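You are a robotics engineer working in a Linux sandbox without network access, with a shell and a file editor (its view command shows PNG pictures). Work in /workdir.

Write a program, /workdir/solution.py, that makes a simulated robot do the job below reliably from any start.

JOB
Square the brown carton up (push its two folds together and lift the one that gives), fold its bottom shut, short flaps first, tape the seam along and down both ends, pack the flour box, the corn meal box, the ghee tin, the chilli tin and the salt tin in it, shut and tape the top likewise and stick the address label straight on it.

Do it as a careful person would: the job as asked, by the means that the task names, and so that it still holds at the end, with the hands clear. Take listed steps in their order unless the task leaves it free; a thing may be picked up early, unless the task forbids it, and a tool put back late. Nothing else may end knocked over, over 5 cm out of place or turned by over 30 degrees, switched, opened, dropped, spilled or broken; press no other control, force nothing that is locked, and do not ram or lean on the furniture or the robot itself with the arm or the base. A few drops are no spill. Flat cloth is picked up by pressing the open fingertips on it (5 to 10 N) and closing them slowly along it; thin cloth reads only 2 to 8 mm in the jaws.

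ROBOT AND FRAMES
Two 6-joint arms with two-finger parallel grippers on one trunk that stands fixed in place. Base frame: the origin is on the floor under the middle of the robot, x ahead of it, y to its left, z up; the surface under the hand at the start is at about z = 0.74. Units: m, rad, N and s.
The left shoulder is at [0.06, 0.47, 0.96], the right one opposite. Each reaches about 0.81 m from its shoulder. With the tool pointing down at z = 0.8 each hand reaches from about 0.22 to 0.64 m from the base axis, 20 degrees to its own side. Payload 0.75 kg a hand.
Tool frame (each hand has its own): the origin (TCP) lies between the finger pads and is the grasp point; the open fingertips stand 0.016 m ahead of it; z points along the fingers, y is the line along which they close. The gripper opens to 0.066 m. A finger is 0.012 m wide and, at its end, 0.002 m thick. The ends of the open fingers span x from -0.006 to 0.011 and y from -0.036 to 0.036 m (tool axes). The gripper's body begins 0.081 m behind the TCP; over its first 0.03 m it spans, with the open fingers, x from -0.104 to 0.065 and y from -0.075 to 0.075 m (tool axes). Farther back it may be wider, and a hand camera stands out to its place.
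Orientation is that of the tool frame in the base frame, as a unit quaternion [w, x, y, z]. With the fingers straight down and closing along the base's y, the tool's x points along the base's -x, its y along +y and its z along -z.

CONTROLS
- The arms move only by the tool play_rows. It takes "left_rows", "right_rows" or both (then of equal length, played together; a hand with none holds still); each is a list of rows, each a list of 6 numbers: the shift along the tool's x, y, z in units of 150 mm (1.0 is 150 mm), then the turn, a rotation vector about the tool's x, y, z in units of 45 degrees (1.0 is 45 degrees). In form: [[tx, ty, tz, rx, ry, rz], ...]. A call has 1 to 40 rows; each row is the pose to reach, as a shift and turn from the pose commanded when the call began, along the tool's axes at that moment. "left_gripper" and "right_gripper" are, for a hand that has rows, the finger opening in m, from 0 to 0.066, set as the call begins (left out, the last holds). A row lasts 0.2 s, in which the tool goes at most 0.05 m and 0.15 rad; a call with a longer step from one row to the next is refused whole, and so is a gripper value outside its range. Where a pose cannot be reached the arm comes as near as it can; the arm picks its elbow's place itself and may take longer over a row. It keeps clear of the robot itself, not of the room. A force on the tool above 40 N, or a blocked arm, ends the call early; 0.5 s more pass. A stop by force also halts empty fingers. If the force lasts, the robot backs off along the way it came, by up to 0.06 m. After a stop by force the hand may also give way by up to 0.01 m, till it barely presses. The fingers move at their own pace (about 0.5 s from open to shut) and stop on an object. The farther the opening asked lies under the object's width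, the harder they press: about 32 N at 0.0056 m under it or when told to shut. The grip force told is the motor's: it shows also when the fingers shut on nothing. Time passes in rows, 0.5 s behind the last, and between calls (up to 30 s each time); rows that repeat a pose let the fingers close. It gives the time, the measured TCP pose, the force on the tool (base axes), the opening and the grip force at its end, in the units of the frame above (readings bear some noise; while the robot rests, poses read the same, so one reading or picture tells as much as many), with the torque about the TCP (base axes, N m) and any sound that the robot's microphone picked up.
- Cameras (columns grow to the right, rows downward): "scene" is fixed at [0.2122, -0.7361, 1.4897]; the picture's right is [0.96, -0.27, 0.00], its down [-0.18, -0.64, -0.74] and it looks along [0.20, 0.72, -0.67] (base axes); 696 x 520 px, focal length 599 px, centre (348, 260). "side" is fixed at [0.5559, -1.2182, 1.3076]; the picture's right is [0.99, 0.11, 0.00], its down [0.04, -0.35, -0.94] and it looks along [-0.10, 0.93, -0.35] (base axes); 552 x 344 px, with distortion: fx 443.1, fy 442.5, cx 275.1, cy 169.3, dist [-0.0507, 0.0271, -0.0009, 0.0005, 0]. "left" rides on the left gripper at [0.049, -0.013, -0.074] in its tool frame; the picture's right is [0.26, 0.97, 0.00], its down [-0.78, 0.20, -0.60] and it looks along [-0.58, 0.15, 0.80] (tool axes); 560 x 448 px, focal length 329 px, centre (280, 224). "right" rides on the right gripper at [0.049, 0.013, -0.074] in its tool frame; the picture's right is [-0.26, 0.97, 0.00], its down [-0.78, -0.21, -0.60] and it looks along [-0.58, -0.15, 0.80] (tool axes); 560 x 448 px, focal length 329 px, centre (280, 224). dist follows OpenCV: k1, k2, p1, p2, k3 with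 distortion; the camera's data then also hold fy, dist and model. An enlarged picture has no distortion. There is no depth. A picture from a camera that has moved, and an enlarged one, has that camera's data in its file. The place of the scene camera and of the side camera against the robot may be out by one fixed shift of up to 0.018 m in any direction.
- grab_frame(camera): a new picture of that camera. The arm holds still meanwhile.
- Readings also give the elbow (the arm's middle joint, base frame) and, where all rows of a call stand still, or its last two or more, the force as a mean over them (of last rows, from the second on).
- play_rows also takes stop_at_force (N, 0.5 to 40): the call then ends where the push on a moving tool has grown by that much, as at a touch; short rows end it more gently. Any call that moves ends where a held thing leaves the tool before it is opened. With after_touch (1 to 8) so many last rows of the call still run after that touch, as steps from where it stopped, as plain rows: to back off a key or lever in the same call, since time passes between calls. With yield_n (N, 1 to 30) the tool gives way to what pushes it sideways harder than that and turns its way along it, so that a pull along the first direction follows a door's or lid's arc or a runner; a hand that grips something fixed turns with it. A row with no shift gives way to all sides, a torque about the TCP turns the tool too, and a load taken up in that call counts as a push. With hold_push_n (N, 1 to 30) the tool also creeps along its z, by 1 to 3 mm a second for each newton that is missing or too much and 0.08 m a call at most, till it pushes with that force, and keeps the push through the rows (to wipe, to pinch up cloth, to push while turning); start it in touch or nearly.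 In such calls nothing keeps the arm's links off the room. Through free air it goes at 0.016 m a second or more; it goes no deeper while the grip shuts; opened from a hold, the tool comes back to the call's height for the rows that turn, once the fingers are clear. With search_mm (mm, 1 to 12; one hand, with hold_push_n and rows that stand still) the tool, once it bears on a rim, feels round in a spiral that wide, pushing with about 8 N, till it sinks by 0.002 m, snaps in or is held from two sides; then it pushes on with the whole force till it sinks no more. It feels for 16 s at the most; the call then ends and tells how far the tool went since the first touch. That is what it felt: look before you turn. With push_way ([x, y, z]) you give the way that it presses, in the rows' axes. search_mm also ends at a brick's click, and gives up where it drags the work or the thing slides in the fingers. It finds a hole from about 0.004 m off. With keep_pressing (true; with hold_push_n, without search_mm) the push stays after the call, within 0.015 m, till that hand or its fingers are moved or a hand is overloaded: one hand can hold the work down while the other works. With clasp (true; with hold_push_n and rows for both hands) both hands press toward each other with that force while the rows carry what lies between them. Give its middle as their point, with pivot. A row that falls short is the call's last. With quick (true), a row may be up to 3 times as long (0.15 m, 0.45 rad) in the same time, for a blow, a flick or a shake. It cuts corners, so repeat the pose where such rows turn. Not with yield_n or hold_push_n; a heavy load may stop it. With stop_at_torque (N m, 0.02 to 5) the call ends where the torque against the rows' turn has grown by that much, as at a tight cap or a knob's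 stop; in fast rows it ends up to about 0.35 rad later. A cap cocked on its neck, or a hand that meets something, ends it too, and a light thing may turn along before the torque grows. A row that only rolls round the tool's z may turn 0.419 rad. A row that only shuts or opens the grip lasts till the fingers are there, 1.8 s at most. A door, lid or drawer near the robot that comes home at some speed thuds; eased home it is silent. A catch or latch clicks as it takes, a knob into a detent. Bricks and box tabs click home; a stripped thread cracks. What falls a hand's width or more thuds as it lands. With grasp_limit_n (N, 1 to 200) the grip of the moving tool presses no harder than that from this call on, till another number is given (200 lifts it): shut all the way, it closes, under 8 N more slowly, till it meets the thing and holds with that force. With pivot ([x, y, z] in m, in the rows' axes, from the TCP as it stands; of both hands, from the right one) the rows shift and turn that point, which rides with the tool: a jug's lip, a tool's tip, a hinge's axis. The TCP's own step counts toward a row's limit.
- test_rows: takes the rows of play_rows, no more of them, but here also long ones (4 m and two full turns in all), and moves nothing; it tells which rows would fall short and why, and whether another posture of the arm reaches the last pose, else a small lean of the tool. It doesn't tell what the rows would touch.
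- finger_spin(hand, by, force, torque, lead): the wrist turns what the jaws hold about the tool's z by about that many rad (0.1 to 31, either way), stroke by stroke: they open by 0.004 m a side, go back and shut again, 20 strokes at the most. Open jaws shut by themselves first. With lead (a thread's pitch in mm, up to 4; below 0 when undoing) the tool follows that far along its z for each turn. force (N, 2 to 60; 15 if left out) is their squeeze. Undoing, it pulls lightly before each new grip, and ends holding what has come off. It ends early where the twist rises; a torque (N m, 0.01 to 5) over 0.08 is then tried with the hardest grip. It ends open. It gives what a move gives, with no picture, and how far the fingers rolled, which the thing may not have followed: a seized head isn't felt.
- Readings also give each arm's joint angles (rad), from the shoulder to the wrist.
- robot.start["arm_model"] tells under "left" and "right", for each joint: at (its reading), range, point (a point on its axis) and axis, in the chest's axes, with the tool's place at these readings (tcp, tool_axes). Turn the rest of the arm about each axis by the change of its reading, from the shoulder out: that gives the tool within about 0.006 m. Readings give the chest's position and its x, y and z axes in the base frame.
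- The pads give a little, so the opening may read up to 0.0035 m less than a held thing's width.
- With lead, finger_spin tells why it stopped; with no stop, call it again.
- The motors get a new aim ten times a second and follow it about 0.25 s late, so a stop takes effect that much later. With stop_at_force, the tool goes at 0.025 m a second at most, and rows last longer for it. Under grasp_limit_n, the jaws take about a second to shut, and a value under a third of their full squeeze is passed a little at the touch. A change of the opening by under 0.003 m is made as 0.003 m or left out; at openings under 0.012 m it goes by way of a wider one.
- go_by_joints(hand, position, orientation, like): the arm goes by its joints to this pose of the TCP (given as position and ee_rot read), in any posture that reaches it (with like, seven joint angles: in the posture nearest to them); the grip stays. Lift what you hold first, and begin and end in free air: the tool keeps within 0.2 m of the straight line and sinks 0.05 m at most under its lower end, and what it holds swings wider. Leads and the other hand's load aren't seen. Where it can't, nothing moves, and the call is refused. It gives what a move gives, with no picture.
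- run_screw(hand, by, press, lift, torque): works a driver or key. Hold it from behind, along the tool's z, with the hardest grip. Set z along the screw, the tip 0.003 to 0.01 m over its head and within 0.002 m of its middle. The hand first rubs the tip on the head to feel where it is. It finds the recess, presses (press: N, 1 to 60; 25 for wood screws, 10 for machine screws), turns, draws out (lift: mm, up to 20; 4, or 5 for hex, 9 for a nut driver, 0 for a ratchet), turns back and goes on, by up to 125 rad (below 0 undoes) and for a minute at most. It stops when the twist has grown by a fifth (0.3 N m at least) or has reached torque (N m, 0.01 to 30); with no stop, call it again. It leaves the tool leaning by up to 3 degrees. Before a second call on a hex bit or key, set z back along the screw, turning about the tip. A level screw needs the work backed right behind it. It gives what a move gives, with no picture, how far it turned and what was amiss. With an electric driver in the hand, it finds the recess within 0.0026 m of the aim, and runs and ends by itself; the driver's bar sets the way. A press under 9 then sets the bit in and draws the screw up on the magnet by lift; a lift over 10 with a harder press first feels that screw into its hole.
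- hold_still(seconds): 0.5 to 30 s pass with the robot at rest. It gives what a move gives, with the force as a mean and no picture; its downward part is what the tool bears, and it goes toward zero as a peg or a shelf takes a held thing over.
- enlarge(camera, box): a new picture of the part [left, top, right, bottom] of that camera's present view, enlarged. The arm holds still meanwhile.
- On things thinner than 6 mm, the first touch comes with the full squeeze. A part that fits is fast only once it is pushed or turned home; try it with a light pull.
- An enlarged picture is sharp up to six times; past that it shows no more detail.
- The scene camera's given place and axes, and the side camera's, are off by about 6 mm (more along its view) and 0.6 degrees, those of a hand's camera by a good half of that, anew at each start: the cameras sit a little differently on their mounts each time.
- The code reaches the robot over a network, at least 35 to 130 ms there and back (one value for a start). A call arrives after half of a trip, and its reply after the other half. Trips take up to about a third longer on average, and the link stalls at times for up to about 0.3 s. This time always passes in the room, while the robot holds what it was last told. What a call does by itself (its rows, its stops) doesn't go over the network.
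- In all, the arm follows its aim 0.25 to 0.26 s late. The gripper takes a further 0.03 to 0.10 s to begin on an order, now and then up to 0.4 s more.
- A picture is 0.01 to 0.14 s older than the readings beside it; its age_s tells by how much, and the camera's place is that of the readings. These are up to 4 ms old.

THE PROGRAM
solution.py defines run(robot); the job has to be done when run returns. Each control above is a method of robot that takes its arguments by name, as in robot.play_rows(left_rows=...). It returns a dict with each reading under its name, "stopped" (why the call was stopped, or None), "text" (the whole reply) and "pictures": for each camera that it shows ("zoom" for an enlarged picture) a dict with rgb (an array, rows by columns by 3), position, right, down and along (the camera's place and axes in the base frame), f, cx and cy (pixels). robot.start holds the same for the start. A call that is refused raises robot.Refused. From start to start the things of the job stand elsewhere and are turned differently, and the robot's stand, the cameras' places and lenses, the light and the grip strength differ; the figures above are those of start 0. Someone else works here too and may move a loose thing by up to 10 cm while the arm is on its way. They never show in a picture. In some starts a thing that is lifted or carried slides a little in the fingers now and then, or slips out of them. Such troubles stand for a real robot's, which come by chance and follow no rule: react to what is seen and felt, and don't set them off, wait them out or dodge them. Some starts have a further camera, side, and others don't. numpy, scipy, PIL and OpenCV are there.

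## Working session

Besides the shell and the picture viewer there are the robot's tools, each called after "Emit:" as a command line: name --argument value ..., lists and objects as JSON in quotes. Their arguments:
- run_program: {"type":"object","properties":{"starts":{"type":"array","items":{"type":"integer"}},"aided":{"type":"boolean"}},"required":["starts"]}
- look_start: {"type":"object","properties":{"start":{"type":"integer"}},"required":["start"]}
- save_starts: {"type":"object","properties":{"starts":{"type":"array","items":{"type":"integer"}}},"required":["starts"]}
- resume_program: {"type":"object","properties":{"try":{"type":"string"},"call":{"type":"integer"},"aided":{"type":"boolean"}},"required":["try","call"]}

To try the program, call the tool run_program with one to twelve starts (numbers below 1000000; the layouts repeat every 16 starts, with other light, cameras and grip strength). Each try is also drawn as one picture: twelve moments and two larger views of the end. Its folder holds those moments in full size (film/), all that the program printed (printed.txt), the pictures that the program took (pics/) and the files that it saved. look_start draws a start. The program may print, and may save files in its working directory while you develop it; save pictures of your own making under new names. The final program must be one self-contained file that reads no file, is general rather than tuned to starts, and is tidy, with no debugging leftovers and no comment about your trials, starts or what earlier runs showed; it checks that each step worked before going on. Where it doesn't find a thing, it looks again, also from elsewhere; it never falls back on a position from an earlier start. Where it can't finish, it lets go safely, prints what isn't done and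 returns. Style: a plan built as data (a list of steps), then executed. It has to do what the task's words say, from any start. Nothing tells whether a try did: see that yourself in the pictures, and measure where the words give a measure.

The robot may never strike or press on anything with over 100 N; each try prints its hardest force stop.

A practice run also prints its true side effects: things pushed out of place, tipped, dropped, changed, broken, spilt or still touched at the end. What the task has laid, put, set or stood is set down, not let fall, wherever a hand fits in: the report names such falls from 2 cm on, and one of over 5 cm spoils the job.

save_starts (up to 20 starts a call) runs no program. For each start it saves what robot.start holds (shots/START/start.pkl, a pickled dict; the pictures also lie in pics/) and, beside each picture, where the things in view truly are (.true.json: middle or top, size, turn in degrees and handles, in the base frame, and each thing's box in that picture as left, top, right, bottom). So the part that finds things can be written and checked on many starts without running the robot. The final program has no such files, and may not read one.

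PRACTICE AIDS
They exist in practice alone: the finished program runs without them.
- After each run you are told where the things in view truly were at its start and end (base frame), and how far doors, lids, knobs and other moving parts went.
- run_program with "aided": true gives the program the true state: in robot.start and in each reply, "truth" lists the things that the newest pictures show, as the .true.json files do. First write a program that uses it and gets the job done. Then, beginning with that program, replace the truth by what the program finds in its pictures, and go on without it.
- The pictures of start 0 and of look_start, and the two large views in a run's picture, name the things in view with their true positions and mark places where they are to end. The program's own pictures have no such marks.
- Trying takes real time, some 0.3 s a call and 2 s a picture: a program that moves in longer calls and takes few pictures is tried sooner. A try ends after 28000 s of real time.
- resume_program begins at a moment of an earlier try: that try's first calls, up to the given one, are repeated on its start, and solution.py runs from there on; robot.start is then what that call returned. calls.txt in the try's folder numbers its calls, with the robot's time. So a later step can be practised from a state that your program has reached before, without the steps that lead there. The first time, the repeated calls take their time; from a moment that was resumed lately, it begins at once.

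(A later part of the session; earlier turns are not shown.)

```bash
cd /workdir/dev; cat j3.py poses.py plan.py
```

```text
# ---------------------------------------------------------------- tape

def take_gun(job, then):
    """Take the tape gun by its handle, in a posture that suits the poses then, and lift it."""
    R = job.R
    for _ in range(6):
        F = seek(job, "tape gun")
        T = shifted(F, 0.029 * UP) @ ON_HANDLE
        job.ready(R, [shifted(T, 0.2 * UP), backed(T, 0.06), T, shifted(T, 0.28 * UP)] + then)
        job.move({R: backed(T, 0.06)}, grips={R: 0.055})
        F = track("tape gun", job.view(R), F)
        if F is not None:
            job.spots["tape gun"], G = F, shifted(F, 0.029 * UP)
            if job.gun_home is None or not job.has_gun and apart(G, job.gun_home)[0] > 0.05:
                job.gun_home = G
            T = G @ ON_HANDLE
            job.settle(R)
            job.move({R: [backed(T, 0.04), T]}, step=0.012)
            job.move({}, grips={R: 0}, rest=6, grasp_limit_n=11)
            brief("shut", "R", False); check_gun(job, ON_HANDLE)  #D
            if holds_gun(job):
                job.has_gun = True
                grip_gun(job, SAGGED)
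                if not job.move({R: shifted(T, 0.28 * UP)}, step=0.02) and holds_gun(job):
                    job.move({}, grips={R: 0}, rest=3, grasp_limit_n=200)
                    log("      grip force", job.last["right_gripper_force"])  #D
                    R.trim = np.zeros(3)
                    check_gun(job, SAGGED)  #D
                    return
                R.hold(None)
        job.move({}, grips={R: 0.066}, rest=2)
        job.move({R: shifted(T, 0.28 * UP)})
    raise Trouble("the tape gun could not be picked up")


def holds_gun(job):
    return 0.017 < job.R.gap < 0.027


def grip_gun(job, H):
    """Note that the right hand is at H in the gun's frame."""
    job.grip = H
    job.R.hold(4.0, at(inv(H), [0.025, 0, -0.004]), at(inv(H), ROLLER))


def put_gun_back(job):
    """Lay the gun down where it was taken: its head touches first, and the handle turns back in the fingers."""
    R, T = job.R, job.gun_home @ ON_HANDLE
    R.trim = np.zeros(3)
    job.move({R: [shifted(T, 0.28 * UP - 0.03 * Y), shifted(T, 0.12 * UP)]})
    job.settle(R)
    job.move({R: shifted(T, 0.02 * UP)}, step=0.012)
    R.hold(None)
    job.move({R: T}, step=0.006, rest=1)
    brief("gun down", "R", False); check_gun(job, ON_HANDLE)  #D
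    job.move({}, grips={R: 0.045}, rest=2)
    job.move({R: [shifted(T, 0.05 * UP), shifted(T, 0.25 * UP)]})
    job.move({}, grips={R: 0.066})
    job.spots["tape gun"], job.has_gun = shifted(job.gun_home, -0.029 * UP), False
    check_spot(job, "tape gun")  #D


# Each stroke: the gun's places (see gun_at), then its push along the seam and upward (N).
UP_THE_FAR_END = [
    ([(-0.1216, -0.055, -4)], 2, 0), ([(-0.1216, -0.055, -4)] * 3, 7, 0), ([(-0.1216, -0.04, -4)], 7, 1), ([(-0.1216, -0.01, -4)], 7, 1),
    ([(-0.122, -0.002, 2)], 5, 2), ([(-0.125, 0.01, 8), (-0.118, 0.022, 15)], 1, 3), ([(-0.105, 0.022, 16), (-0.095, 0.016, 16)], 1, -3),
    ([(-0.045, 0.016, 12)], 0, -7)]
DOWN_THE_NEAR_END = [
    ([(0, 0.016, 16), (0.06, 0.016, 24), (0.10, 0.016, 32)], 0, -7), ([(0.115, 0.014, 42, 8, -0.008), (0.128, 0.01, 52, 8, -0.008)], 0, -3.5),
    ([(0.128, -0.004, 58, 13, -0.01)], -2, -1), ([(0.122, 0, 58, 13, -0.013)], -7, -1), ([(0.122, -0.045, 58, 13, -0.013)], -7, -1),
    ([(0.14, -0.04, 58, 13)], 0, 0)]


def roll_on(job, top, strokes):
    B, R = job.box, job.R
    for places, along, up in strokes:
        if job.move({R: [B @ gun_at(top, *place) @ job.grip for place in places]}, pushes={R: along * B[:3, 0] + up * UP}, step=0.008):
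            raise Trouble("the tape gun was stopped on its way")
        check_roller(job, top, places[-1])  #D


def tape(job, top):
    """Hold the long flaps down with the left hand and run the gun up the far end, along the seam and down the near end."""
    L, R = job.L, job.R
    box = watch_box(job, job.views[0])
    take_gun(job, [job.box @ gun_at(top, *place) @ SAGGED for place in [BEFORE_THE_FAR_END] + GUN_PLACES])
    B = box()
    job.ready(L, [B @ over_seam(top, 0.1), B @ over_seam(top, 0)])
    job.move({L: B @ over_seam(top, 0.07)}, grips={L: 0.066})
    job.settle(L)
    job.move({L: B @ over_seam(top, 0.013)}, pushes={L: -8 * UP}, step=0.01)
    job.move({}, grips={L: 0.035}, pushes={L: -8 * UP}, rest=1)
    job.move({L: B @ over_seam(top, 0.004)}, pushes={L: -18 * UP}, step=0.01, rest=1)
    brief("pressed", "L"); check_box(job)  #D
    job.move({R: B @ gun_at(top, *BEFORE_THE_FAR_END) @ job.grip})
    check_gun(job, SAGGED)  #D
    job.move({R: [B @ gun_at(top, s, z, -4) @ job.grip for s, z in ((-0.15, -0.02), (-0.14, -0.055))]}, step=0.02)
    job.settle(R)
    job.listen()
    roll_on(job, top, UP_THE_FAR_END[:4])
    job.anchored = "rip" in job.listen().split("snap")[-1]
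    roll_on(job, top, UP_THE_FAR_END[4:])
    job.move({L: B @ over_seam(top, 0.01)}, rest=1)
    job.move({L: [B @ over_seam(top, 0.03, 0.06), B @ over_seam(top, 0.07, 0.12), B @ shifted(over_seam(top, 0.08, 0.12), -0.16 * Y)]})
    job.ready(L, [B @ shifted(beside_seam(top, 0.06), -0.04 * Y), B @ beside_seam(top, 0)])
    job.move({L: B @ beside_seam(top, 0.03)}, grips={L: 0.05})
    job.move({L: B @ beside_seam(top, 0.004)}, pushes={L: -14 * UP}, step=0.01)
    brief("beside", "L"); check_box(job)  #D
    roll_on(job, top, DOWN_THE_NEAR_END)
    job.move({R: [shifted(R.aim, 0.13 * B[:3, 1] + 0.02 * UP), shifted(R.aim, 0.2 * B[:3, 1] + 0.15 * UP)]}, step=0.02)
    brief("away", "R"); check_gun(job, SAGGED)  #D
    job.move({L: B @ beside_seam(top, 0.01)})
    job.move({L: [B @ beside_seam(top, 0.05), B @ shifted(beside_seam(top, 0.1), -0.1 * Y)]}, grips={L: 0.066})
    put_gun_back(job)


def strip_shows(job, points, normal):
    """The share of these points of the box at which the last pictures show tape, redder than the board to either side."""
    seen = np.zeros(len(points), bool)
    for view in job.views:
        if (at(inv(job.box), view.camera[:3, 3]) - points[0]) @ normal > 0.05:
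            left, middle, right = (view.sample(view.warm, view.pixels(at(job.box, points + aside * Y))) for aside in (-0.052, 0, 0.052))
            seen |= middle > np.maximum(left, right) + 0.1
    return seen.mean()


def taped(job):
    """Whether the tape was heard to take at the far end, and is seen on the seam and down the near end."""
    top = LOW if job.upright else HIGH
    seam = [strip_shows(job, np.linspace([-0.095, y, top], [0.095, y, top], 20), UP) for y in (-0.008, 0.008)]
    end = strip_shows(job, np.linspace([0.1086, 0, top - 0.01], [0.1086, 0, top - 0.03], 8), X)
    log("   taped?", job.anchored, seam, end, job.flaps.round())  #D
    return job.anchored and min(seam) > 0.8 and end > 0.6 and job.flaps[:2].min() > 75


def tape_bottom(job):
    tape(job, HIGH)
    measure_box(job, job.box, 90, 90)


def tape_top(job):
    shift_full_box(job, "top", TAPING[LOW])
    tape(job, LOW)
    measure_box(job, job.box, 90, 90)


# ---------------------------------------------------------------- where the hands go on the carton
#
# The flat carton's frame has x toward the fold that gives. The box's frame stands on the table, with x along the
# seam toward its near end and y toward the right arm. Flap angles are in degrees from upright, inward.

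HIGH, LOW = 0.1788, 0.105
ROLLER = np.array([0.141, -0.050, 0.0])
LABEL_ASIDE = 0.031
HOOK = 0.016


def folds_shift(angle):
    """How far the flat carton is pushed along by the time its short walls have risen to this angle."""
    return 0.1425 * (1 - math.cos(rad(min(angle, 90)))) * np.interp(angle, [25, 60], [0, 1])


def behind_fold(angle, out=0.0, up=0.0):
    """The left hand behind the fold that stays down, with the short walls at this angle."""
    z, lean = np.interp(angle, [25, 35, 88], [0.003, 0.005, 0.011]), np.interp(angle, [35, 88], [14, 48])
    return tip([folds_shift(angle) - 0.185 - out, 0, z + up], axes(slant(lean, X), x=-X))


def on_fold(angle, out=0.0, up=0.0, lean=13):
    """The right hand with one fingertip at the hinge of the fold that gives and the other on top of it."""
    lean = np.interp(angle, [10, 45, 100, 137], [lean, 30, 30, 15])
    across = slant(90 + lean, -X)
    hinge = np.array([0.03 + folds_shift(angle) + SHORT * math.cos(rad(angle)) + out, 0, BOARD + SHORT * math.sin(rad(angle)) + up])
    return tip(hinge + HOOK / 2 * across, axes(slant(lean, -X), y=across))


def at_tube(side, away):
    """A hand against a short wall of the open tube, where it is well above the table before and after standing it up."""
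    up = unit(UP - Y)
    return tip([side * (0.1086 + away), -0.04, 0.145], axes(-side * X - 0.25 * up, x=-up))


def by_flap(out, top, angle, radius, off):
    """The point at radius from a flap's hinge and off its outer face; out is the way that its wall faces."""
    t, short = rad(angle), abs(out[0]) > 0.5
    hinge = (top - 0.006) * UP + LONG / 2 * out if short else (top - 0.0025) * UP + SHORT / 2 * out
    return hinge + radius * (math.cos(t) * UP - math.sin(t) * out) + off * (math.sin(t) * UP + math.cos(t) * out)


def outward(kind, side):
    return side * X if kind == "short" else -side * Y


def bottom_flap(kind, side, angle, off=0.005):
    """A hand on the outside of a bottom flap."""
    out = outward(kind, side)
    if kind == "short":
        R = axes(slant(np.interp(angle, [0, 60, 90, 130], [35, 30, 15, 8]), -out), y=X)
        return tip(by_flap(out, HIGH, angle, np.interp(angle, [0, 90, 130], [0.06, 0.047, 0.04]), off), R)
    return tip(by_flap(out, HIGH, angle, np.interp(angle, [30, 90], [0.064, 0.05]), off), axes(slant(50, -out), x=out))


def top_hand(kind, side, angle):
    """How a hand is turned, and how far it keeps aside, at a top flap."""
    out = outward(kind, side)
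    if kind == "long":
        return axes(slant(np.interp(angle, [-12, 20, 70], [0, 20, 28]), -out), x=out), 0.032 * side * X
    if side > 0:
        return axes(slant(np.interp(angle, [-12, 10, 120], [5, 25, 15]), -X), x=-Y), -0.01 * Y
    return axes(unit(slant(22, -Y) + 0.1 * X), x=Y), -0.01 * Y


def top_flap(kind, side, angle, off=0.005):
    """A hand on the outside of a top flap."""
    out, (R, aside) = outward(kind, side), top_hand(kind, side, angle)
    if angle > 0:
        return tip(by_flap(out, LOW, angle, np.interp(angle, [30, 90], [0.062, 0.05 if kind == "long" else 0.045]), off) + aside, R)
    return tip(by_flap(out, LOW, angle, FLAP, 0) - 0.019 * UP + (off + 0.003) * out + aside, R)


def inside_flap(kind, side, angle, off=0.004):
    """A hand on the inside of a top flap."""
    out, (R, aside) = outward(kind, side), top_hand(kind, side, 20)
    if kind == "long":
        R, aside = axes(slant(28, -out), x=out), 0 * X
        off += max(0, 0.017 * math.tan(rad(28 + angle)))
    return tip(by_flap(out, LOW, angle, np.interp(-angle, [90, 125], [0.06, 0.055]), -off) + aside, R)


def over_seam(top, z, s=0.035):
    """The left hand astride the seam, on both long flaps."""
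    return tip([s, 0, top + z], axes(slant(20, -X), x=X))


def beside_seam(top, z):
    """The left hand on its own side of the lid, out of the gun's way."""
    return tip([0, -0.05, top + z], axes(slant(48, Y), x=-Y))


def presser(yaw, s, z):
    """The left hand with its fingertips on the far short flap and its body over the near one; yaw is the box's."""
    toward = heading(rad(146) - yaw + math.pi)
    return tip([s, -0.055, LOW - 0.006 + z], axes(slant(46, toward), x=np.cross(toward, UP)))


def at_full_box(side, away):
    """A hand against a long wall of the upright box."""
    return tip([0, -side * (0.0816 + away), 0.065], axes(slant(30, side * Y), x=-side * Y))


def at_wall(side, away):
    """A hand that lies level against a long wall while the bottom is up."""
    T = tip([0, -side * (0.0786 + away), 0], axes(slant(87, side * Y), x=-UP))
    return shifted(swung(T, np.zeros(3), Y, rad(45)), [0.035, 0, 0.145])


def on_gun(lean, x):
    """The right hand on the handle, in the frame of the gun: x toward the roller, z through the roll's hub."""
    return tip([x, -0.0167, -0.026], axes(slant(lean, X), y=-Y))


def gun_at(top, s, z, pitch, yaw=0, aside=0):
    """The gun with its roller at s along the seam and z over the lid, its handle pitched toward the near end."""
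    R = rotm(UP, rad(yaw)) @ rotm(Y, rad(pitch)) @ np.column_stack([-UP, -X, Y])
    return pose(np.array([s, aside, top + z]) - R @ ROLLER, R)


def laying(angle, z=0.0):
    """The right hand with the label's near end, while its far end is on the lid and it slopes at this angle."""
    return tip([-0.057 + 0.104 * math.cos(rad(angle)), LABEL_ASIDE, LOW + 0.104 * math.sin(rad(angle)) + z], axes(slant(48, -X), y=-UP))


def on_lid(s, z, aside=0.0):
    """A hand that presses on the label."""
    return tip([s, LABEL_ASIDE + aside, LOW + z], axes(slant(12, -Y), x=Y))


def both_hands(poses):
    return poses(1), poses(-1)


def lying(shear):
    """The box's frame, in that of the open tube, such that its short walls are where the hands take the tube's."""
    R = np.column_stack([-X, -UP, -Y])
    return pose([0.04 * math.tan(shear), 0, 0.0786 * math.cos(shear)] - R @ [0, 0, 0.1275], R)


def on_end(angle, height):
    """The box's frame, in the one that it had bottom up, when tipped over its far end with its middle at this height."""
    return pose(height * UP, rotm(Y, -rad(angle))) @ pose(-0.1 * UP)


def grip_of(name, lean):
    """The tool's pose on one of the goods, whose x axis points to the wrist's side."""
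    return tip([0, 0, THINGS[name].size[2] - 0.019], axes(slant(lean, -X), x=X))


ON_LONG_FLAP = tip([0, -0.0768, HIGH + 0.045], axes(slant(35, -X), y=-Y))
ON_SHORT_FLAP = tip([0.105, 0, 0.03], axes(-slant(35, Y), y=-X))
ON_LABEL = tip([-0.047, 0, 0], axes(slant(52, X), y=-UP))
OVERTURNED = pose(HIGH * UP, rotm(Y, math.pi))
ON_HANDLE, SAGGED = on_gun(16, -0.044), on_gun(46, -0.038)
BEFORE_THE_FAR_END = (-0.155, 0.04, 8, 0, 0.045)
GUN_PLACES = [(-0.14, -0.04, -4), (-0.122, -0.01, -4), (-0.118, 0.022, 15), (0.1, 0.016, 32), (0.115, 0.014, 42, 8, -0.008),
              (0.122, -0.03, 58, 13, -0.013)]
SLOTS = [(level([-0.058, 0.031, 0.0072], rad(-40)), 15), (level([-0.058, -0.035, 0.0072], rad(40)), 15), (level([-0.008, 0, 0.0072], 0), 15),
         (level([0.053, 0, 0.0072], rad(90)), 0), (level([0.053, 0, 0.0492], rad(90)), 0)]

SQUARING = Work([behind_fold(2, 0.01), behind_fold(90), shifted(lying(0) @ at_tube(1, 0.035), 0.07 * X)],
                [on_fold(2, 0.007), on_fold(94), on_fold(137), shifted(lying(0) @ at_tube(-1, 0.035), 0.07 * X)], rim_points(0.36, 0.26), 0.085)
SHUTTING = Work(*both_hands(lambda side: [bottom_flap("short", side, a) for a in (0, 90, 150)] + [at_tube(side, 0.04)] + [ON_LONG_FLAP] * (side > 0)),
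                rim_points(0.22, 0.17), 0.09)
TAPING = {top: Work([over_seam(top, 0.06), beside_seam(top, 0)], [gun_at(top, *place) @ SAGGED for place in GUN_PLACES],
                    np.vstack([rim_points(0.217, 0.157), [-0.2, 0, top]]), 0.055, True) for top in (HIGH, LOW)}
TAPING[HIGH].left.extend([bottom_flap("long", 1, 90), at_wall(1, 0.035), on_end(90, 0.1086) @ at_wall(1, 0.02)])
TAPING[HIGH].right.extend([bottom_flap("long", -1, 90), at_wall(-1, 0.035), on_end(90, 0.1086) @ at_wall(-1, 0.04)])
PACKING = Work(*both_hands(lambda side: [place(kind, side, a) for kind in ("long", "short")
                                         for place, a in ((inside_flap, 0), (inside_flap, -102), (top_flap, -55), (top_flap, 90))]
                           + [shifted(F @ grip_of("ghee tin", lean), 0.13 * UP) for F, lean in SLOTS if side > 0]
                           + [OVERTURNED @ ON_SHORT_FLAP] * (side < 0)),
               np.vstack([rim_points(0.217, 0.157), rim_points(0.37, 0.15, 0.085), rim_points(0.21, 0.31, 0.085)]), 0.075)
LABELLING = Work([], [laying(50, 0.05), laying(0), on_lid(-0.05, 0.03), on_lid(0.05, 0.03)], rim_points(0.217, 0.157), 0.05)


# ---------------------------------------------------------------- the plan

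def flaps(long=(-90, 120), short=(-90, 120)):
    """A check that the upper flaps, as last measured, lie within these ranges of angles."""
    return lambda job: all(low < angle < high for angle, (low, high) in zip(job.flaps, (long, long, short, short)))


def let_go(job):
    """Put the tape gun back, take the hands off whatever they touch, and park them."""
    if job.has_gun and holds_gun(job):
        job.move({job.R: shifted(job.R.aim, max(TABLE + 0.3 - job.R.tips[2], 0) * UP)}, step=0.02)
        put_gun_back(job)
    for arm in job.arms:
        arm.hold(None)
        job.move({arm: arm.aim}, grips={arm: min(arm.gap + 0.015, 0.066)}, rest=2)
        job.move({arm: above(arm, arm.aim, max(TABLE + 0.28 - arm.tips[2], 0))}, step=0.02)
    job.park()


Step = collections.namedtuple("Step", "name act worked tries")
PLAN = [
    Step("find the carton", calibrate, lambda job: job.box is not None, 3),
    Step("find the other things", survey, lambda job: len(job.spots) == len(THINGS), 1),
    Step("make room", make_room, lambda job: not in_the_way(job, -0.01), 2),
    Step("square the carton up", square_up, lambda job: abs(job.shear) < rad(28), 5),
    Step("stand it bottom up", stand_up, lambda job: job.flaps is not None, 3),
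    Step("fold the bottom's short flaps", fold_bottom_short, flaps(short=(50, 120)), 3),
    Step("fold the bottom's long flaps", fold_bottom_long, flaps(long=(30, 100), short=(50, 120)), 3),
    Step("tape the bottom", tape_bottom, taped, 3),
    Step("turn the box over", turn_over, lambda job: job.upright, 1),
    Step("open its top wide", open_wide, flaps(long=(-90, -30), short=(-90, -30)), 3),
    Step("pack the goods", pack, lambda job: len(job.packed) == len(GOODS), 1),
    Step("fold the top's short flaps", fold_top_short, flaps(short=(20, 120)), 3),
    Step("fold the top's long flaps", fold_top_long, flaps(long=(25, 100), short=(20, 120)), 3),
    Step("tape the top", tape_top, taped, 3),
    Step("stick the label on", stick_label, labelled, 1),
]


def carry_out(job, step):
    for attempt in range(step.tries):
        job.attempt = attempt
        step.act(job)
        if step.worked(job):
            return
        log("   CHECK FAILED", step.name)  #D
    raise Trouble("it did not come out right")


def run(robot):
    job, to_do = Job(robot), list(PLAN)
    try:
        while to_do:
            carry_out(job, to_do[0])
            to_do.pop(0)
        job.park()
    except (Trouble, robot.Refused) as trouble:
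        with contextlib.suppress(Trouble, robot.Refused):
            let_go(job)
        print(f"Stopped: {trouble}. Not done: {'; '.join(step.name for step in to_do) or 'park the hands'}.")
```

```bash
cd /workdir/dev; cat vis.py j0.py
```

```text
# ---------------------------------------------------------------- pictures

def ramp(v, low, high):
    return np.clip((v - low) / (high - low), 0, 1)


class View:
    """A picture, its colours measured against grey, and its camera."""

    def __init__(self, picture, arm=None):
        self.rgb, self.arm = picture["rgb"], arm
        self.camera = camera_pose(picture)
        self.f, self.centre = picture["f"], np.array([picture["cx"], picture["cy"]])
        if arm is not None:
            self.reading, self.q, self.mount = arm.reading, arm.q, inv(arm.reading) @ self.camera
            self.camera = self.placed(arm.offset, arm.lens)
        smooth = cv2.GaussianBlur(self.rgb.astype(np.float32), (0, 0), 0.8)
        r, g, b = np.moveaxis(np.log(smooth + 8), 2, 0)
        light, warm, green = smooth.mean(2), r - b, g - (r + b) / 2
        grey = (np.abs(warm - 0.03) < 0.2) & (np.abs(green) < 0.08) & (light > 70) & (light < 240)
        usual = [np.median(v[grey]) for v in (light, warm, green)] if grey.sum() > 500 else [130.0, 0.0, 0.0]
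        self.light, self.warm, self.green = light / usual[0], warm - usual[1], green - usual[2]
        dark = (self.light < 0.55) & (np.abs(self.warm) < 0.17) & (np.abs(self.green) < 0.08) | (smooth.max(2) < 0.38 * usual[0])
        self.hidden = cv2.dilate(cv2.morphologyEx(dark.astype(np.uint8), cv2.MORPH_OPEN, np.ones((7, 7))), np.ones((7, 7)))

    def placed(self, offset, lens):
        """The pose of a hand's camera if the joints' readings and its mount are out by so much."""
        return self.arm.corrected(self.reading, self.q, offset) @ twist(lens) @ self.mount

    def colour(self, name):
        """How much (0 to 1) each pixel has of this colour."""
        w, g = self.warm, self.green
        if name == "brown":
            return ramp(w, 0.12, 0.42) * ramp(g + 0.06 * w, -0.06, -0.02) * ramp(0.25 * w - g, -0.05, -0.01)
        if name == "orange":
            return ramp(w, 0.66, 0.9) * ramp(g, -0.08, -0.03) * ramp(0.26 * w - g, -0.02, 0.03)
        if name == "red":
            return ramp(w, 0.15, 0.55) * ramp(-g - 0.15 * w, -0.02, 0.04)
        if name == "yellow":
            return ramp(w, 0.3, 0.9) * ramp(g - 0.25 * w, -0.02, 0.03)
        if name == "blue":
            return ramp(-w, 0.12, 0.45) * ramp(-g, -0.25, -0.15)
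        if name == "green":
            return ramp(g - 1.2 * np.maximum(w, 0), 0.1, 0.3)
        coarse = cv2.resize(self.light, None, fx=0.125, fy=0.125, interpolation=cv2.INTER_AREA)
        n = 1 + 2 * math.ceil(0.006 * self.f / max(self.camera[2, 3] - TABLE - 0.06, 0.1))
        filled = cv2.morphologyEx(coarse, cv2.MORPH_CLOSE, np.ones((5, 5)))
        around = cv2.dilate(cv2.morphologyEx(filled, cv2.MORPH_OPEN, cv2.getStructuringElement(cv2.MORPH_ELLIPSE, (n, n))), np.ones((5, 5)))
        around = cv2.resize(np.maximum(around, 0.9), self.light.shape[::-1])
        return ramp(self.light / around, 1.0, 1.3) * ramp(-np.hypot(w, g), -0.35, -0.25)

    def pixels(self, points, camera=None):
        p = at(inv(self.camera if camera is None else camera), points)
        return self.centre + self.f * p[..., :2] / np.maximum(p[..., 2:], 0.02)

    def ground(self, pixels, z):
        """Where the rays through these pixels meet the height z."""
        u = (np.asarray(pixels, float) - self.centre) / self.f
        d = np.concatenate([u, np.ones_like(u[..., :1])], -1) @ self.camera[:3, :3].T
        return self.camera[:3, 3] + d * (z - self.camera[2, 3]) / np.minimum(d[..., 2:], -1e-3)

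    def sample(self, image, pixels, outside=0.0):
        u = np.asarray(pixels, np.float32)
        values = map_coordinates(image, [u[..., 1].ravel(), u[..., 0].ravel()], np.float32, order=1, cval=outside)
        return values.reshape(u.shape[:-1])

    def cover(self, solids, shrink=1, camera=None):
        """The picture of convex solids, and the pixels of their corners."""
        image = np.zeros([n // shrink for n in self.rgb.shape[:2]], np.uint8)
        u = self.pixels(np.concatenate(solids), camera)
        fixed = np.round(np.clip((u + 0.5) / shrink - 0.5, -4000, 4000) * 8).astype(np.int32)
        for corners in np.split(fixed, np.cumsum([len(solid) for solid in solids])[:-1]):
            cv2.fillConvexPoly(image, cv2.convexHull(corners), 1, shift=3)
        return image, u

    def outline(self, solids, camera=None, spacing=5):
        """Points along the outline of convex solids: the two corners that each lies between, its share, its normal."""
        cover, u = self.cover(solids, 1, camera)
        rims, first = [], 0
        for solid in solids:
            hull = first + cv2.convexHull(u[first:first + len(solid)].astype(np.float32), returnPoints=False)[:, 0]
            rims += zip(hull, np.roll(hull, -1))
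            first += len(solid)
        rows = []
        for i, j in rims:
            length = np.linalg.norm(u[j] - u[i])
            n = min(200, int(length / spacing + 0.7))
            rows += [(i, j, (k + 0.5) / n, (u[j, 1] - u[i, 1]) / length, (u[i, 0] - u[j, 0]) / length) for k in range(n)]
        rows = np.array(rows).reshape(-1, 5)
        i, j, t, normal = rows[:, 0].astype(int), rows[:, 1].astype(int), rows[:, 2:3], rows[:, 3:]
        p = u[i] * (1 - t) + u[j] * t
        free = sum(self.sample(cover, p + d * normal, 1) for d in (1.8, 4.5)) < 0.5
        free &= self.sample(cover, p - 3 * normal) > 0.5
        return i[free], j[free], t[free], normal[free]

    def edges(self, mask, points, normals, reach):
        """How far along each normal the mask ends, how sharply, and whether that place can be seen."""
        d = np.arange(-reach - 3, reach + 4)
        line = points[:, None] + d[:, None] * normals[:, None]
        profile, blind = self.sample(mask, line), self.sample(self.hidden, line, 1) > 0
        part = lambda v, k: v[:, 3 + k:v.shape[1] - 3 + k]
        fall = sum(w * (part(profile, -k) - part(profile, k)) for k, w in ((1, 0.4), (2, 0.35), (3, 0.25)))
        fall[part(blind, 0) | part(blind, 2) | part(blind, -2)] = 0
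        best = np.argmax(fall * (1 - 0.4 * (d[3:-3] / reach) ** 2), 1)
        a, b, c = (fall[np.arange(len(best)), np.clip(best + k, 0, 2 * reach)] for k in (-1, 0, 1))
        fine = np.clip(0.5 * (a - c) / np.minimum(a - 2 * b + c, -1e-3), -0.5, 0.5)
        return best - reach + fine, b, ~blind[:, reach + 3]


def fit(shape, guess, doubt, views, masks, reaches=(14, 10, 7, 5, 4, 4), cameras=None, start=None):
    """Adjust the values of a shape till its outline lies on the masks' edges; doubt is how far each may be from guess.

    Returns the values, the share of the visible outline that lies on an edge, and the number of such points."""
    guess, doubt = np.array(guess, float), np.array(doubt, float)
    cameras = cameras or (lambda values: [view.camera for view in views])
    x = guess if start is None else np.array(start, float)
    for reach in reaches:
        solids, places = shape(x), cameras(x)
        varied = [(np.concatenate(shape(x + d)), cameras(x + d)) for d in 1e-3 * np.diag(doubt)]
        slopes, offsets, weights, visible = [], [], [], 0
        for k, (view, mask) in enumerate(zip(views, masks)):
            i, j, t, normal = view.outline(solids, places[k])
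            u = np.array([view.pixels(corners, moved[k]) for corners, moved in [(np.concatenate(solids), places)] + varied])
            p = u[:, i] * (1 - t) + u[:, j] * t
            offset, sharpness, seen = view.edges(mask, p[0], normal, reach)
            slopes.append(1e3 * ((p[1:] - p[0]) * normal).sum(2).T)
            offsets.append(offset)
            weights.append(ramp(sharpness, 0.15, 0.45))
            visible += seen.sum()
        J, offset, weight = np.concatenate(slopes), np.concatenate(offsets), np.concatenate(weights)
        step = np.zeros(len(x))
        for width in (reach, 0.6 * reach, 0.4 * reach):
            w = weight / (1 + ((offset - J @ step) / width) ** 2) ** 2 / (0.75 * reach) ** 2
            step = np.linalg.solve(J.T @ (J * w[:, None]) + np.eye(len(x)), J.T @ (w * offset) - (x - guess) / doubt)
        x = x + step * doubt
    good = int(((np.abs(offset - J @ step) < 2.2) & (weight > 0.3)).sum())
    return x, good / max(visible, 1), good


def coverage(shape, views, masks):
    """A score, by a shape's values, of how much it covers of the masks and how little of the rest."""
    gains = [cv2.resize((2 * mask - 1) * (1 - view.hidden), None, fx=0.25, fy=0.25, interpolation=cv2.INTER_AREA)
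             for view, mask in zip(views, masks)]

    def score(x):
        solids = shape(x)
        return sum(float(gain[view.cover(solids, 4)[0] > 0].sum()) for view, gain in zip(views, gains))

    return score


def swing(score, x, hinges):
    """The values x, with the angles of these hinges changed where another one scores clearly better."""
    for i in hinges:
        tried = [np.r_[x[:i], rad(angle), x[i + 1:]] for angle in range(-70, 91, 10)]
        scores = np.array([score(values) for values in tried])
        if scores.max() > score(x) + 50:
            x = min(itertools.compress(tried, scores > scores.max() - 10), key=lambda values: abs(values[i] - x[i]))
    return x


def search(shape, seeds, strides, views, masks, keep=3):
    """The values, starting from the best few seeds, at which a shape covers the masks best."""
    score, found = coverage(shape, views, masks), []
    for best, x in sorted(((score(x), tuple(x)) for x in np.array(seeds, float)), reverse=True)[:keep]:
        steps = np.diag(strides)[np.nonzero(strides)]
        for scale in (1, 1, 0.5, 0.25):
            for _ in range(12):
                nearby = max((score(x + d), tuple(x + d)) for d in scale * np.vstack([steps, -steps]))
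                if nearby[0] <= best:
                    break
                best, x = nearby
        found.append((best, x))
    return [np.array(x) for _, x in sorted(found, reverse=True)]


def blobs(views, masks, z, size):
    """Where patches of the masks, about size across, lie if they are at the height z."""
    places = []
    for view, mask in zip(views, masks):
        solid = cv2.morphologyEx((mask > 0.5).astype(np.uint8), cv2.MORPH_CLOSE, np.ones((5, 5)))
        _, _, stats, middles = cv2.connectedComponentsWithStats(solid)
        for area, p in zip(stats[1:, 4], view.ground(middles[1:], z)):
            across = math.sqrt(area) * np.linalg.norm(p - view.camera[:3, 3]) / view.f
            if 0.35 * size < across < 3 * size and 0.1 < p[0] < 0.9 and abs(p[1]) < 0.85:
                places.append(p[:2])
    return places


# ---------------------------------------------------------------- shapes

LONG, SHORT, FLAP, BOARD, INSET = 0.21, 0.15, 0.077, 0.0036, 0.002
HINGE = {"long": 0.0505, "short": 0.0465}
CUBE = np.array([[i, j, k] for i in (0, 1) for j in (0, 1) for k in (0, 1)], float)
LYING = np.column_stack([X, UP, -Y])


def block(corner, *sides):
    return corner + CUBE @ np.array(sides)


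def slab(middle, size):
    return np.asarray(middle) + (CUBE - 0.5) * size


def drum(x, y, radius, low, high, corners=20):
    return np.array([[x, y, z] + radius * heading(a) for a in np.arange(corners) * 2 * math.pi / corners for z in (low, high)])


def carton(upper, lower, shear=0.0, stance=np.eye(3)):
    """The boards of the carton as it rests on the table.

    upper and lower are the flaps' angles, inward, at the walls toward -y, +x, +y and -x; shear leans the short walls."""
    across = SHORT * heading(math.pi / 2 - shear)
    posts = np.array([0 * X, LONG * X, LONG * X + across, across]) - (LONG * X + across) / 2
    boards = []
    for k, kind in enumerate(("long", "short") * 2):
        a, side = posts[k], posts[(k + 1) % 4] - posts[k]
        u, h = unit(side), HINGE[kind]
        out = np.array([u[1], -u[0], 0])
        boards.append(block(a - h * UP, side, BOARD * out, 2 * h * UP))
        for way, angle in ((UP, upper[k]), (-UP, lower[k])):
            c, s = math.cos(angle), math.sin(angle)
            n = c * out + s * way
            boards.append(block(a + INSET * u + h * way + BOARD / 2 * (out - n), side - 2 * INSET * u, BOARD * n, FLAP * (c * way - s * out)))
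    boards = np.array(boards) @ stance.T
    return boards - boards[..., 2].min() * UP


def placed(solids):
    """The shape of solids that stand on the table at x, y and yaw."""
    return lambda v: [at(level([v[0], v[1], TABLE], v[2]), solid) for solid in solids]


FLAT = carton([0] * 4, [0] * 4, rad(88), LYING)
GUN_RED = [slab([-0.0893, -0.0167, 0], [0.1285, 0.021, 0.03]), drum(0.0353, 0.0100, 0.037, 0.024, 0.0255)]
Thing = collections.namedtuple("Thing", "colour solids size turns")
THINGS = {
    "flour box": Thing("blue", [slab([0, 0, 0.021], [0.10, 0.054, 0.042])], (0.10, 0.054, 0.042), range(0, 180, 30)),
    "corn meal box": Thing("yellow", [slab([0, 0, 0.021], [0.10, 0.054, 0.042])], (0.10, 0.054, 0.042), range(0, 180, 30)),
    "ghee tin": Thing("green", [drum(0, 0, 0.0245, 0.041, 0.042)], (0.054, 0.054, 0.042), [0]),
    "chilli tin": Thing("red", [drum(0, 0, 0.0205, 0.035, 0.036)], (0.046, 0.046, 0.036), [0]),
    "salt tin": Thing("white", [drum(0, 0, 0.0215, 0.035, 0.036)], (0.046, 0.046, 0.036), [0]),
    "tape gun": Thing("red", [solid + 0.029 * UP for solid in GUN_RED], (0.307, 0.075, 0.058), range(0, 360, 20)),
    "label": Thing("white", [slab([0, 0, 0.075], [0.114, 0.076, 0.0004])], (0.114, 0.076, 0.075), range(-90, 90, 30)),
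}


def seen_as(name, view):
    """The view and the mask in which a thing shows; the label's feeder is dark but hides nothing."""
    if name == "label":
        view = copy.copy(view)
        view.hidden = 0 * view.hidden
    return view, view.colour(THINGS[name].colour)


def track(name, view, F):
    """The frame of a thing that is thought to be at F, or None if it isn't there."""
    thing, (view, mask) = THINGS[name], seen_as(name, view)
    shape = placed([solid + (F[2, 3] - TABLE) * UP for solid in thing.solids])
    doubt = [0.01, 0.01, 0.05 if len(thing.turns) > 1 else 1e-3]
    x, share, n = fit(shape, [*F[:2, 3], yaw_of(F)], doubt, [view], [mask], (24, 16, 10, 7, 5, 5))
    log("      track", name, mm(x[:2] - F[:2, 3]), round(deg(x[2] - yaw_of(F)), 1), round(share, 2), n, "view", view.n)  #D
    return level([*x[:2], F[2, 3]], x[2]) if share > 0.55 and n > 15 else None


def shows(name, view, F):
    """Whether a good part of the place where a thing should be seen has its colour."""
    thing = THINGS[name]
    where = (view.cover([at(F, solid) for solid in thing.solids])[0] > 0) & (view.hidden == 0)
    log("      shows", name, round(float(view.colour(thing.colour)[where].mean()), 2), where.sum(), "view", view.n)  #D
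    return where.sum() > 50 and view.colour(thing.colour)[where].mean() > 0.2


def find(name, views, allowed):
    """The frame of a thing, at a place that is allowed, from the view that shows it best; or None."""
    thing = THINGS[name]
    shape, turning, found = placed(thing.solids), len(thing.turns) > 1, []
    for view, mask in (seen_as(name, view) for view in views):
        seeds = [[*p, rad(a)] for p in blobs([view], [mask], TABLE + thing.size[2], thing.size[1]) if allowed(p) for a in thing.turns]
        for guess in search(shape, seeds, [0.012, 0.012, 0.15 * turning], [view], [mask], 5):
            x, share, n = fit(shape, guess, [0.02, 0.02, 0.2 if turning else 1e-3], [view], [mask], (8, 6, 4, 4, 3))
            whole = n / max(len(view.outline(shape(x), None)[0]), 1)
            u = (view.pixels(np.concatenate(shape(x))) - view.centre) / view.centre
            if share > 0.7 and whole > 0.6 and n > 12 and np.abs(u).max() < 1.02 and allowed(x[:2]):
                found.append((whole - 0.3 * np.linalg.norm(u.mean(0)), tuple(x)))
    return level([*max(found)[1][:2], TABLE], max(found)[1][2]) if found else None


def table_edge(views, out, span, along, unseen):
    """How far along out the table reaches: the longest straight step in colour within span, or unseen if none shows."""
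    ds = np.arange(*span, 0.003)
    grid = ds[:, None, None] * out + np.arange(*along, 0.01)[:, None] * np.abs(np.cross(out, UP)) + TABLE * UP
    steps = np.zeros(len(ds))
    for view in views:
        u = view.pixels(grid)
        grey = (np.hypot(view.warm, view.green) < 0.12) & (view.light > 0.6) & (view.hidden == 0)
        light, warm, table = (view.sample(v, u, np.nan) for v in (np.log(view.light + 0.05), view.warm, grey.astype(np.float32)))
        change = np.nan_to_num(np.hypot(light[4:] - light[:-4], 2 * (warm[4:] - warm[:-4])) * table[:-4])
        steps[2:-2] += (ramp(change, 0.08, 0.25) * (np.nan_to_num(warm[4:]) < 0.42)).sum(1)
    log("   edge", ds[np.argmax(steps)], steps.max(), np.median(steps))  #D
    return ds[np.argmax(steps)] if steps.max() > 40 + 5 * np.median(steps) else unseen


# ---------------------------------------------------------------- finding things

GOODS = ("flour box", "corn meal box", "ghee tin", "chilli tin", "salt tin")
ARM_DOUBT = [0.012, 0.012, 0.015, 0.03, 0.03, 0.05] + [0.006] * 3 + [0.002] * 3
PLATFORM = 0.17


class Job(Bot):
    """The robot, and what it has found out about the things on the table."""

    def __init__(self, robot):
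        super().__init__(robot)
        self.box = self.shear = self.flaps = self.views = None
        self.near = self.far = self.left = None
        self.grip = self.gun_home = None
        self.spots, self.sites, self.packed = {}, {}, set()
        self.upright = self.anchored = self.has_gun = False
        self.attempt = 0

    def view(self, arm):
        return View(self.robot.grab_frame(camera=arm.name)["pictures"][arm.name], arm)

    def aim_at(self, arm, target, lean=15, distance=0.36, swing=0):
        """The pose for a picture of target from the side of the arm's shoulder, or as near to that as the arm reaches."""
        target = np.array([*target[:2], TABLE + 0.02])
        out = heading(math.atan2(*(target - arm.shoulder)[1::-1]) + rad(swing))
        for more in (0, 10, -10, 20, -20, 30):
            T = arm.gaze(target - distance * slant(lean + more, out), target, -out)
            if 0.25 < arm.span(T) < REACH and at(T, HAND)[:, 0].min() > 0.08:
                break
        return T

    def look(self, arm, target, *how):
        self.ready(arm, [self.aim_at(arm, target, *how)])
        return self.view(arm)

    def park(self, *arms):
        for arm in arms or self.arms:
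            self.ready(arm, [arm.park])

    def wait(self, seconds):
        self.took(self.robot.hold_still(seconds=seconds))


def cardboard(views):
    return [view.colour("brown") * (1 - view.colour("orange")) for view in views]


def spot_flat_carton(job):
    """Roughly where the flat carton lies, give or take a half turn."""
    views = []
    for arm in job.arms:
        views.append(job.look(arm, [0.42, 0.06 + 0.12 * job.attempt * arm.side], 25, 0.42))
        job.park(arm)
    masks = cardboard(views)
    seeds = [[*p, a] for p in blobs(views, masks, TABLE, 0.3) for a in np.radians(range(0, 180, 15))]
    return search(placed([FLAT.reshape(-1, 3)]), seeds, [0.02, 0.02, 0.1], views, masks)[:1]


def varied_looks(arm, target, count=7):
    """Poses that show target and differ in their joint angles as much as can be."""
    found = []
    for x, y, z, roll in itertools.product((0.24, 0.33, 0.42), (-0.06, 0.06, 0.18, 0.3), (1.08, 1.15), range(-120, 121, 40)):
        T = arm.gaze(np.array([x, target[1] + arm.side * y, z]), target, -heading(rad(roll)))
        hand = at(T, HAND)
        if hand[:, 2].min() > 0.93 and 0.15 < hand[:, 0].min() and hand[:, 0].max() < target[0] + 0.1 and arm.span(T) < REACH:
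            q, miss = arm.ik(T, [0.8, 0.3, 1.3, 0, 1.3, 0.5], 20)
            if miss < 3e-4 and q[4] > 0 and arm.room(q, [T]) > 0.3:
                found.append((q, T))
    chosen = found[:1]
    while len(chosen) < min(count, len(found)):
        chosen.append(max(found, key=lambda f: min(np.linalg.norm((f[0] - q) * [2, 2, 2, 1, 1.5, 0.6]) for q, _ in chosen)))
    return [T for _, T in sorted(chosen, key=lambda f: f[0][5])]


def calibrate(job):
    """Find the flat carton, and from many views of it by how much the joints' readings and the cameras are out."""
    job.park()
    job.move({}, grips={job.L: 0.066, job.R: 0.066})
    errors = lambda x, arm: np.split(x[3:15] if arm is job.L else x[15:], 2)
    for guess in spot_flat_carton(job):
        views = []
        for arm in job.arms:
            for T in varied_looks(arm, np.array([*guess[:2], TABLE])):
                job.ready(arm, [T])
                views.append(job.view(arm))
            job.park(arm)
        masks, cameras = cardboard(views), lambda x: [view.placed(*errors(x, view.arm)) for view in views]
        x, share, n = max((fit(placed(FLAT), np.r_[guess - [0, 0, half], np.zeros(24)], [0.05, 0.05, 0.2] + 2 * ARM_DOUBT, views, masks,
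                               (60, 45, 32, 24, 16, 12, 8, 6, 4, 4, 4), cameras) for half in (0, math.pi)), key=lambda f: f[1])
        log("   calibrated", x[:3], round(share, 2), n, mm(x[3:15]), mm(x[15:]))  #D
        if share > 0.7:
            for arm in job.arms:
                arm.calibrate(*errors(x, arm))
            for view, camera in zip(views, cameras(x)):
                view.camera = camera
            job.box = level([*x[:2], TABLE], x[2])
            check_flat(job)  #D
            job.near = -table_edge(views, -X, (-0.46, -0.15), (-0.4, 0.6), -PLATFORM)
            job.far = max(job.near + 0.36, at(job.box, FLAT)[..., 0].max())


def may_lie(job, name):
    """A test of whether a thing may be at a place, given where the others are."""
    def test(p):
        others = [F for other, F in job.spots.items() if other != name and F[2, 3] == TABLE]
        side = p[1] > -0.05 if name in GOODS else p[1] < (job.spots["tape gun"][1, 3] - 0.05 if name == "label" else 0)
        return side and p[0] > job.near - 0.02 and all(np.linalg.norm(p - F[:2, 3]) > 0.04 for F in others)
    return test


def seek(job, name, views=()):
    """Find a thing: in the views at hand, else where it was seen last, else all over its side of the table."""
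    arm = job.L if name in GOODS else job.R
    targets = [[x, y] for y in ((0.3, 0.5, 0.12) if arm is job.L else (-0.2, -0.4)) for x in (0.3, 0.46, 0.62)]
    looks = [(job.spots[name][:2, 3], 15, 0.34, swing) for swing in (0, 45) if name in job.spots]
    looks += [(target, lean, 0.38, swing) for lean, swing in ((20, 0), (30, -30 * arm.side)) for target in targets]
    F = find(name, views, may_lie(job, name))
    while F is None and looks:
        F = find(name, [job.look(arm, *looks.pop(0))], may_lie(job, name))
    if F is None:
        raise Trouble(f"the {name} was not found")
    job.spots[name] = F
    check_spot(job, name)  #D
    return F


def survey(job):
    """Find the goods, the tape gun, the label and the table's left edge."""
    views = [job.look(job.L, [job.near + x, y], 20, 0.38) for x, y in ((0.12, 0.28), (0.12, 0.5), (0.35, 0.5), (0.35, 0.28))]
    job.left = table_edge(views, Y, (0.5, 0.85), (job.near, job.near + 0.4), 0.56)
    for name in GOODS:
        seek(job, name, views)
    job.park(job.L)
    views = [job.look(job.R, [job.near + 0.25, y], 20, 0.38) for y in (-0.2, -0.38)]
    for name in ("tape gun", "label"):
        seek(job, name, views)
    job.park(job.R)


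def around(guess):
    """Values of x, y and yaw round those of guess."""
    return [np.r_[guess[:2] + d, guess[2] + a] for d in itertools.product((-0.12, -0.06, 0, 0.06, 0.12), repeat=2) for a in (-0.4, 0, 0.4)]


def measure(job, shape, guess, doubt, height, hinges=()):
    """Look at the carton with both hands and fit shape to it; the first three values are its x, y and yaw."""
    guess = np.array(guess, float)
    for attempt in range(3):
        job.views, middle = [], np.array([*guess[:2], TABLE + height / 2])
        for arm in job.arms:
            eye = [max(middle[0] - 0.1, 0.24) + 0.03 * attempt, middle[1] + arm.side * 0.27, TABLE + 0.33 + 0.4 * height]
            job.ready(arm, [arm.gaze(np.array(eye), middle)])
            job.views.append(job.view(arm))
        masks, start = cardboard(job.views), guess
        for _ in range(4):
            x, share, n = fit(shape, start, doubt, job.views, masks, (30, 22, 16, 12, 8, 6, 5, 5))
            log("   measure", mm(x[:2]), np.degrees(x[2:]).round(1), round(share, 2), n, "views", job.views[0].n)  #D
            start = swing(coverage(shape, job.views, masks), x, hinges)
            if start is x and share > 0.55 and n > 60:
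                job.box = level([*x[:2], TABLE], x[2])
                return x
            if share < 0.45 or start is x:
                seeds = [np.r_[place, rest[3:]] for place in around(guess) for rest in (guess, start)]
                start = search(shape, seeds, [0.02, 0.02, 0.1] + [0] * (len(guess) - 3), job.views, masks)[0]
        guess = start
    raise Trouble("the carton could not be measured")


def values_of(F):
    return [*F[:2, 3], yaw_of(F)]


def measure_flat(job):
    """Find the flat carton again."""
    measure(job, placed(FLAT), values_of(job.box), [0.03, 0.03, 0.15], 0)
    check_flat(job)  #D
    return job.box


def standing(job):
    """The shape of the standing box: x, y, yaw, the angles of its left, right, near and far upper flaps, and shear."""
    return lambda v: placed(carton([v[3], v[5], v[4], v[6]], [job.upright * math.pi / 2] * 4, v[7]))(v)


def measure_box(job, B, long, short):
    """Find the standing box near B, and the angles of its upper flaps, which should be near these."""
    guess = values_of(B) + [rad(long), rad(long), rad(short), rad(short), 0]
    doubt = [0.03, 0.03, 0.15, 0.2, 0.2] + [0.05 if short > 80 else 0.2] * 2 + [0.02 if job.upright else 0.1]
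    job.flaps = np.degrees(measure(job, standing(job), guess, doubt, 0.16 if job.upright else 0.25, range(3, 7))[3:7])
    check_box(job)  #D


def watch_box(job, view):
    """A function that tells where the box has gone since this view, from a new picture of the same hand in the same place."""
    B, shape = job.box, placed(standing(job)([0, 0, 0, *np.radians(job.flaps), 0]) - TABLE * UP)

    def seen(guess, view):
        masks = cardboard([view])
        for start in (lambda: guess, lambda: search(shape, around(guess), [0.02, 0.02, 0.1], [view], masks)[0]):
            x, share, n = fit(shape, start(), [0.03, 0.03, 0.15], [view], masks, (22, 16, 12, 8, 6, 5, 5))
            log("      watch", mm(x[:2]), round(deg(x[2]), 1), round(share, 2), n)  #D
            if share > 0.6 and n > 40:
                return x
        return guess

    first = last = seen(np.array(values_of(B)), view)

    def frame():
        nonlocal last
        last = seen(last, job.view(view.arm))
        x = values_of(B) + last - first
        job.box = level([*x[:2], TABLE], x[2])
        return job.box

    return frame
```

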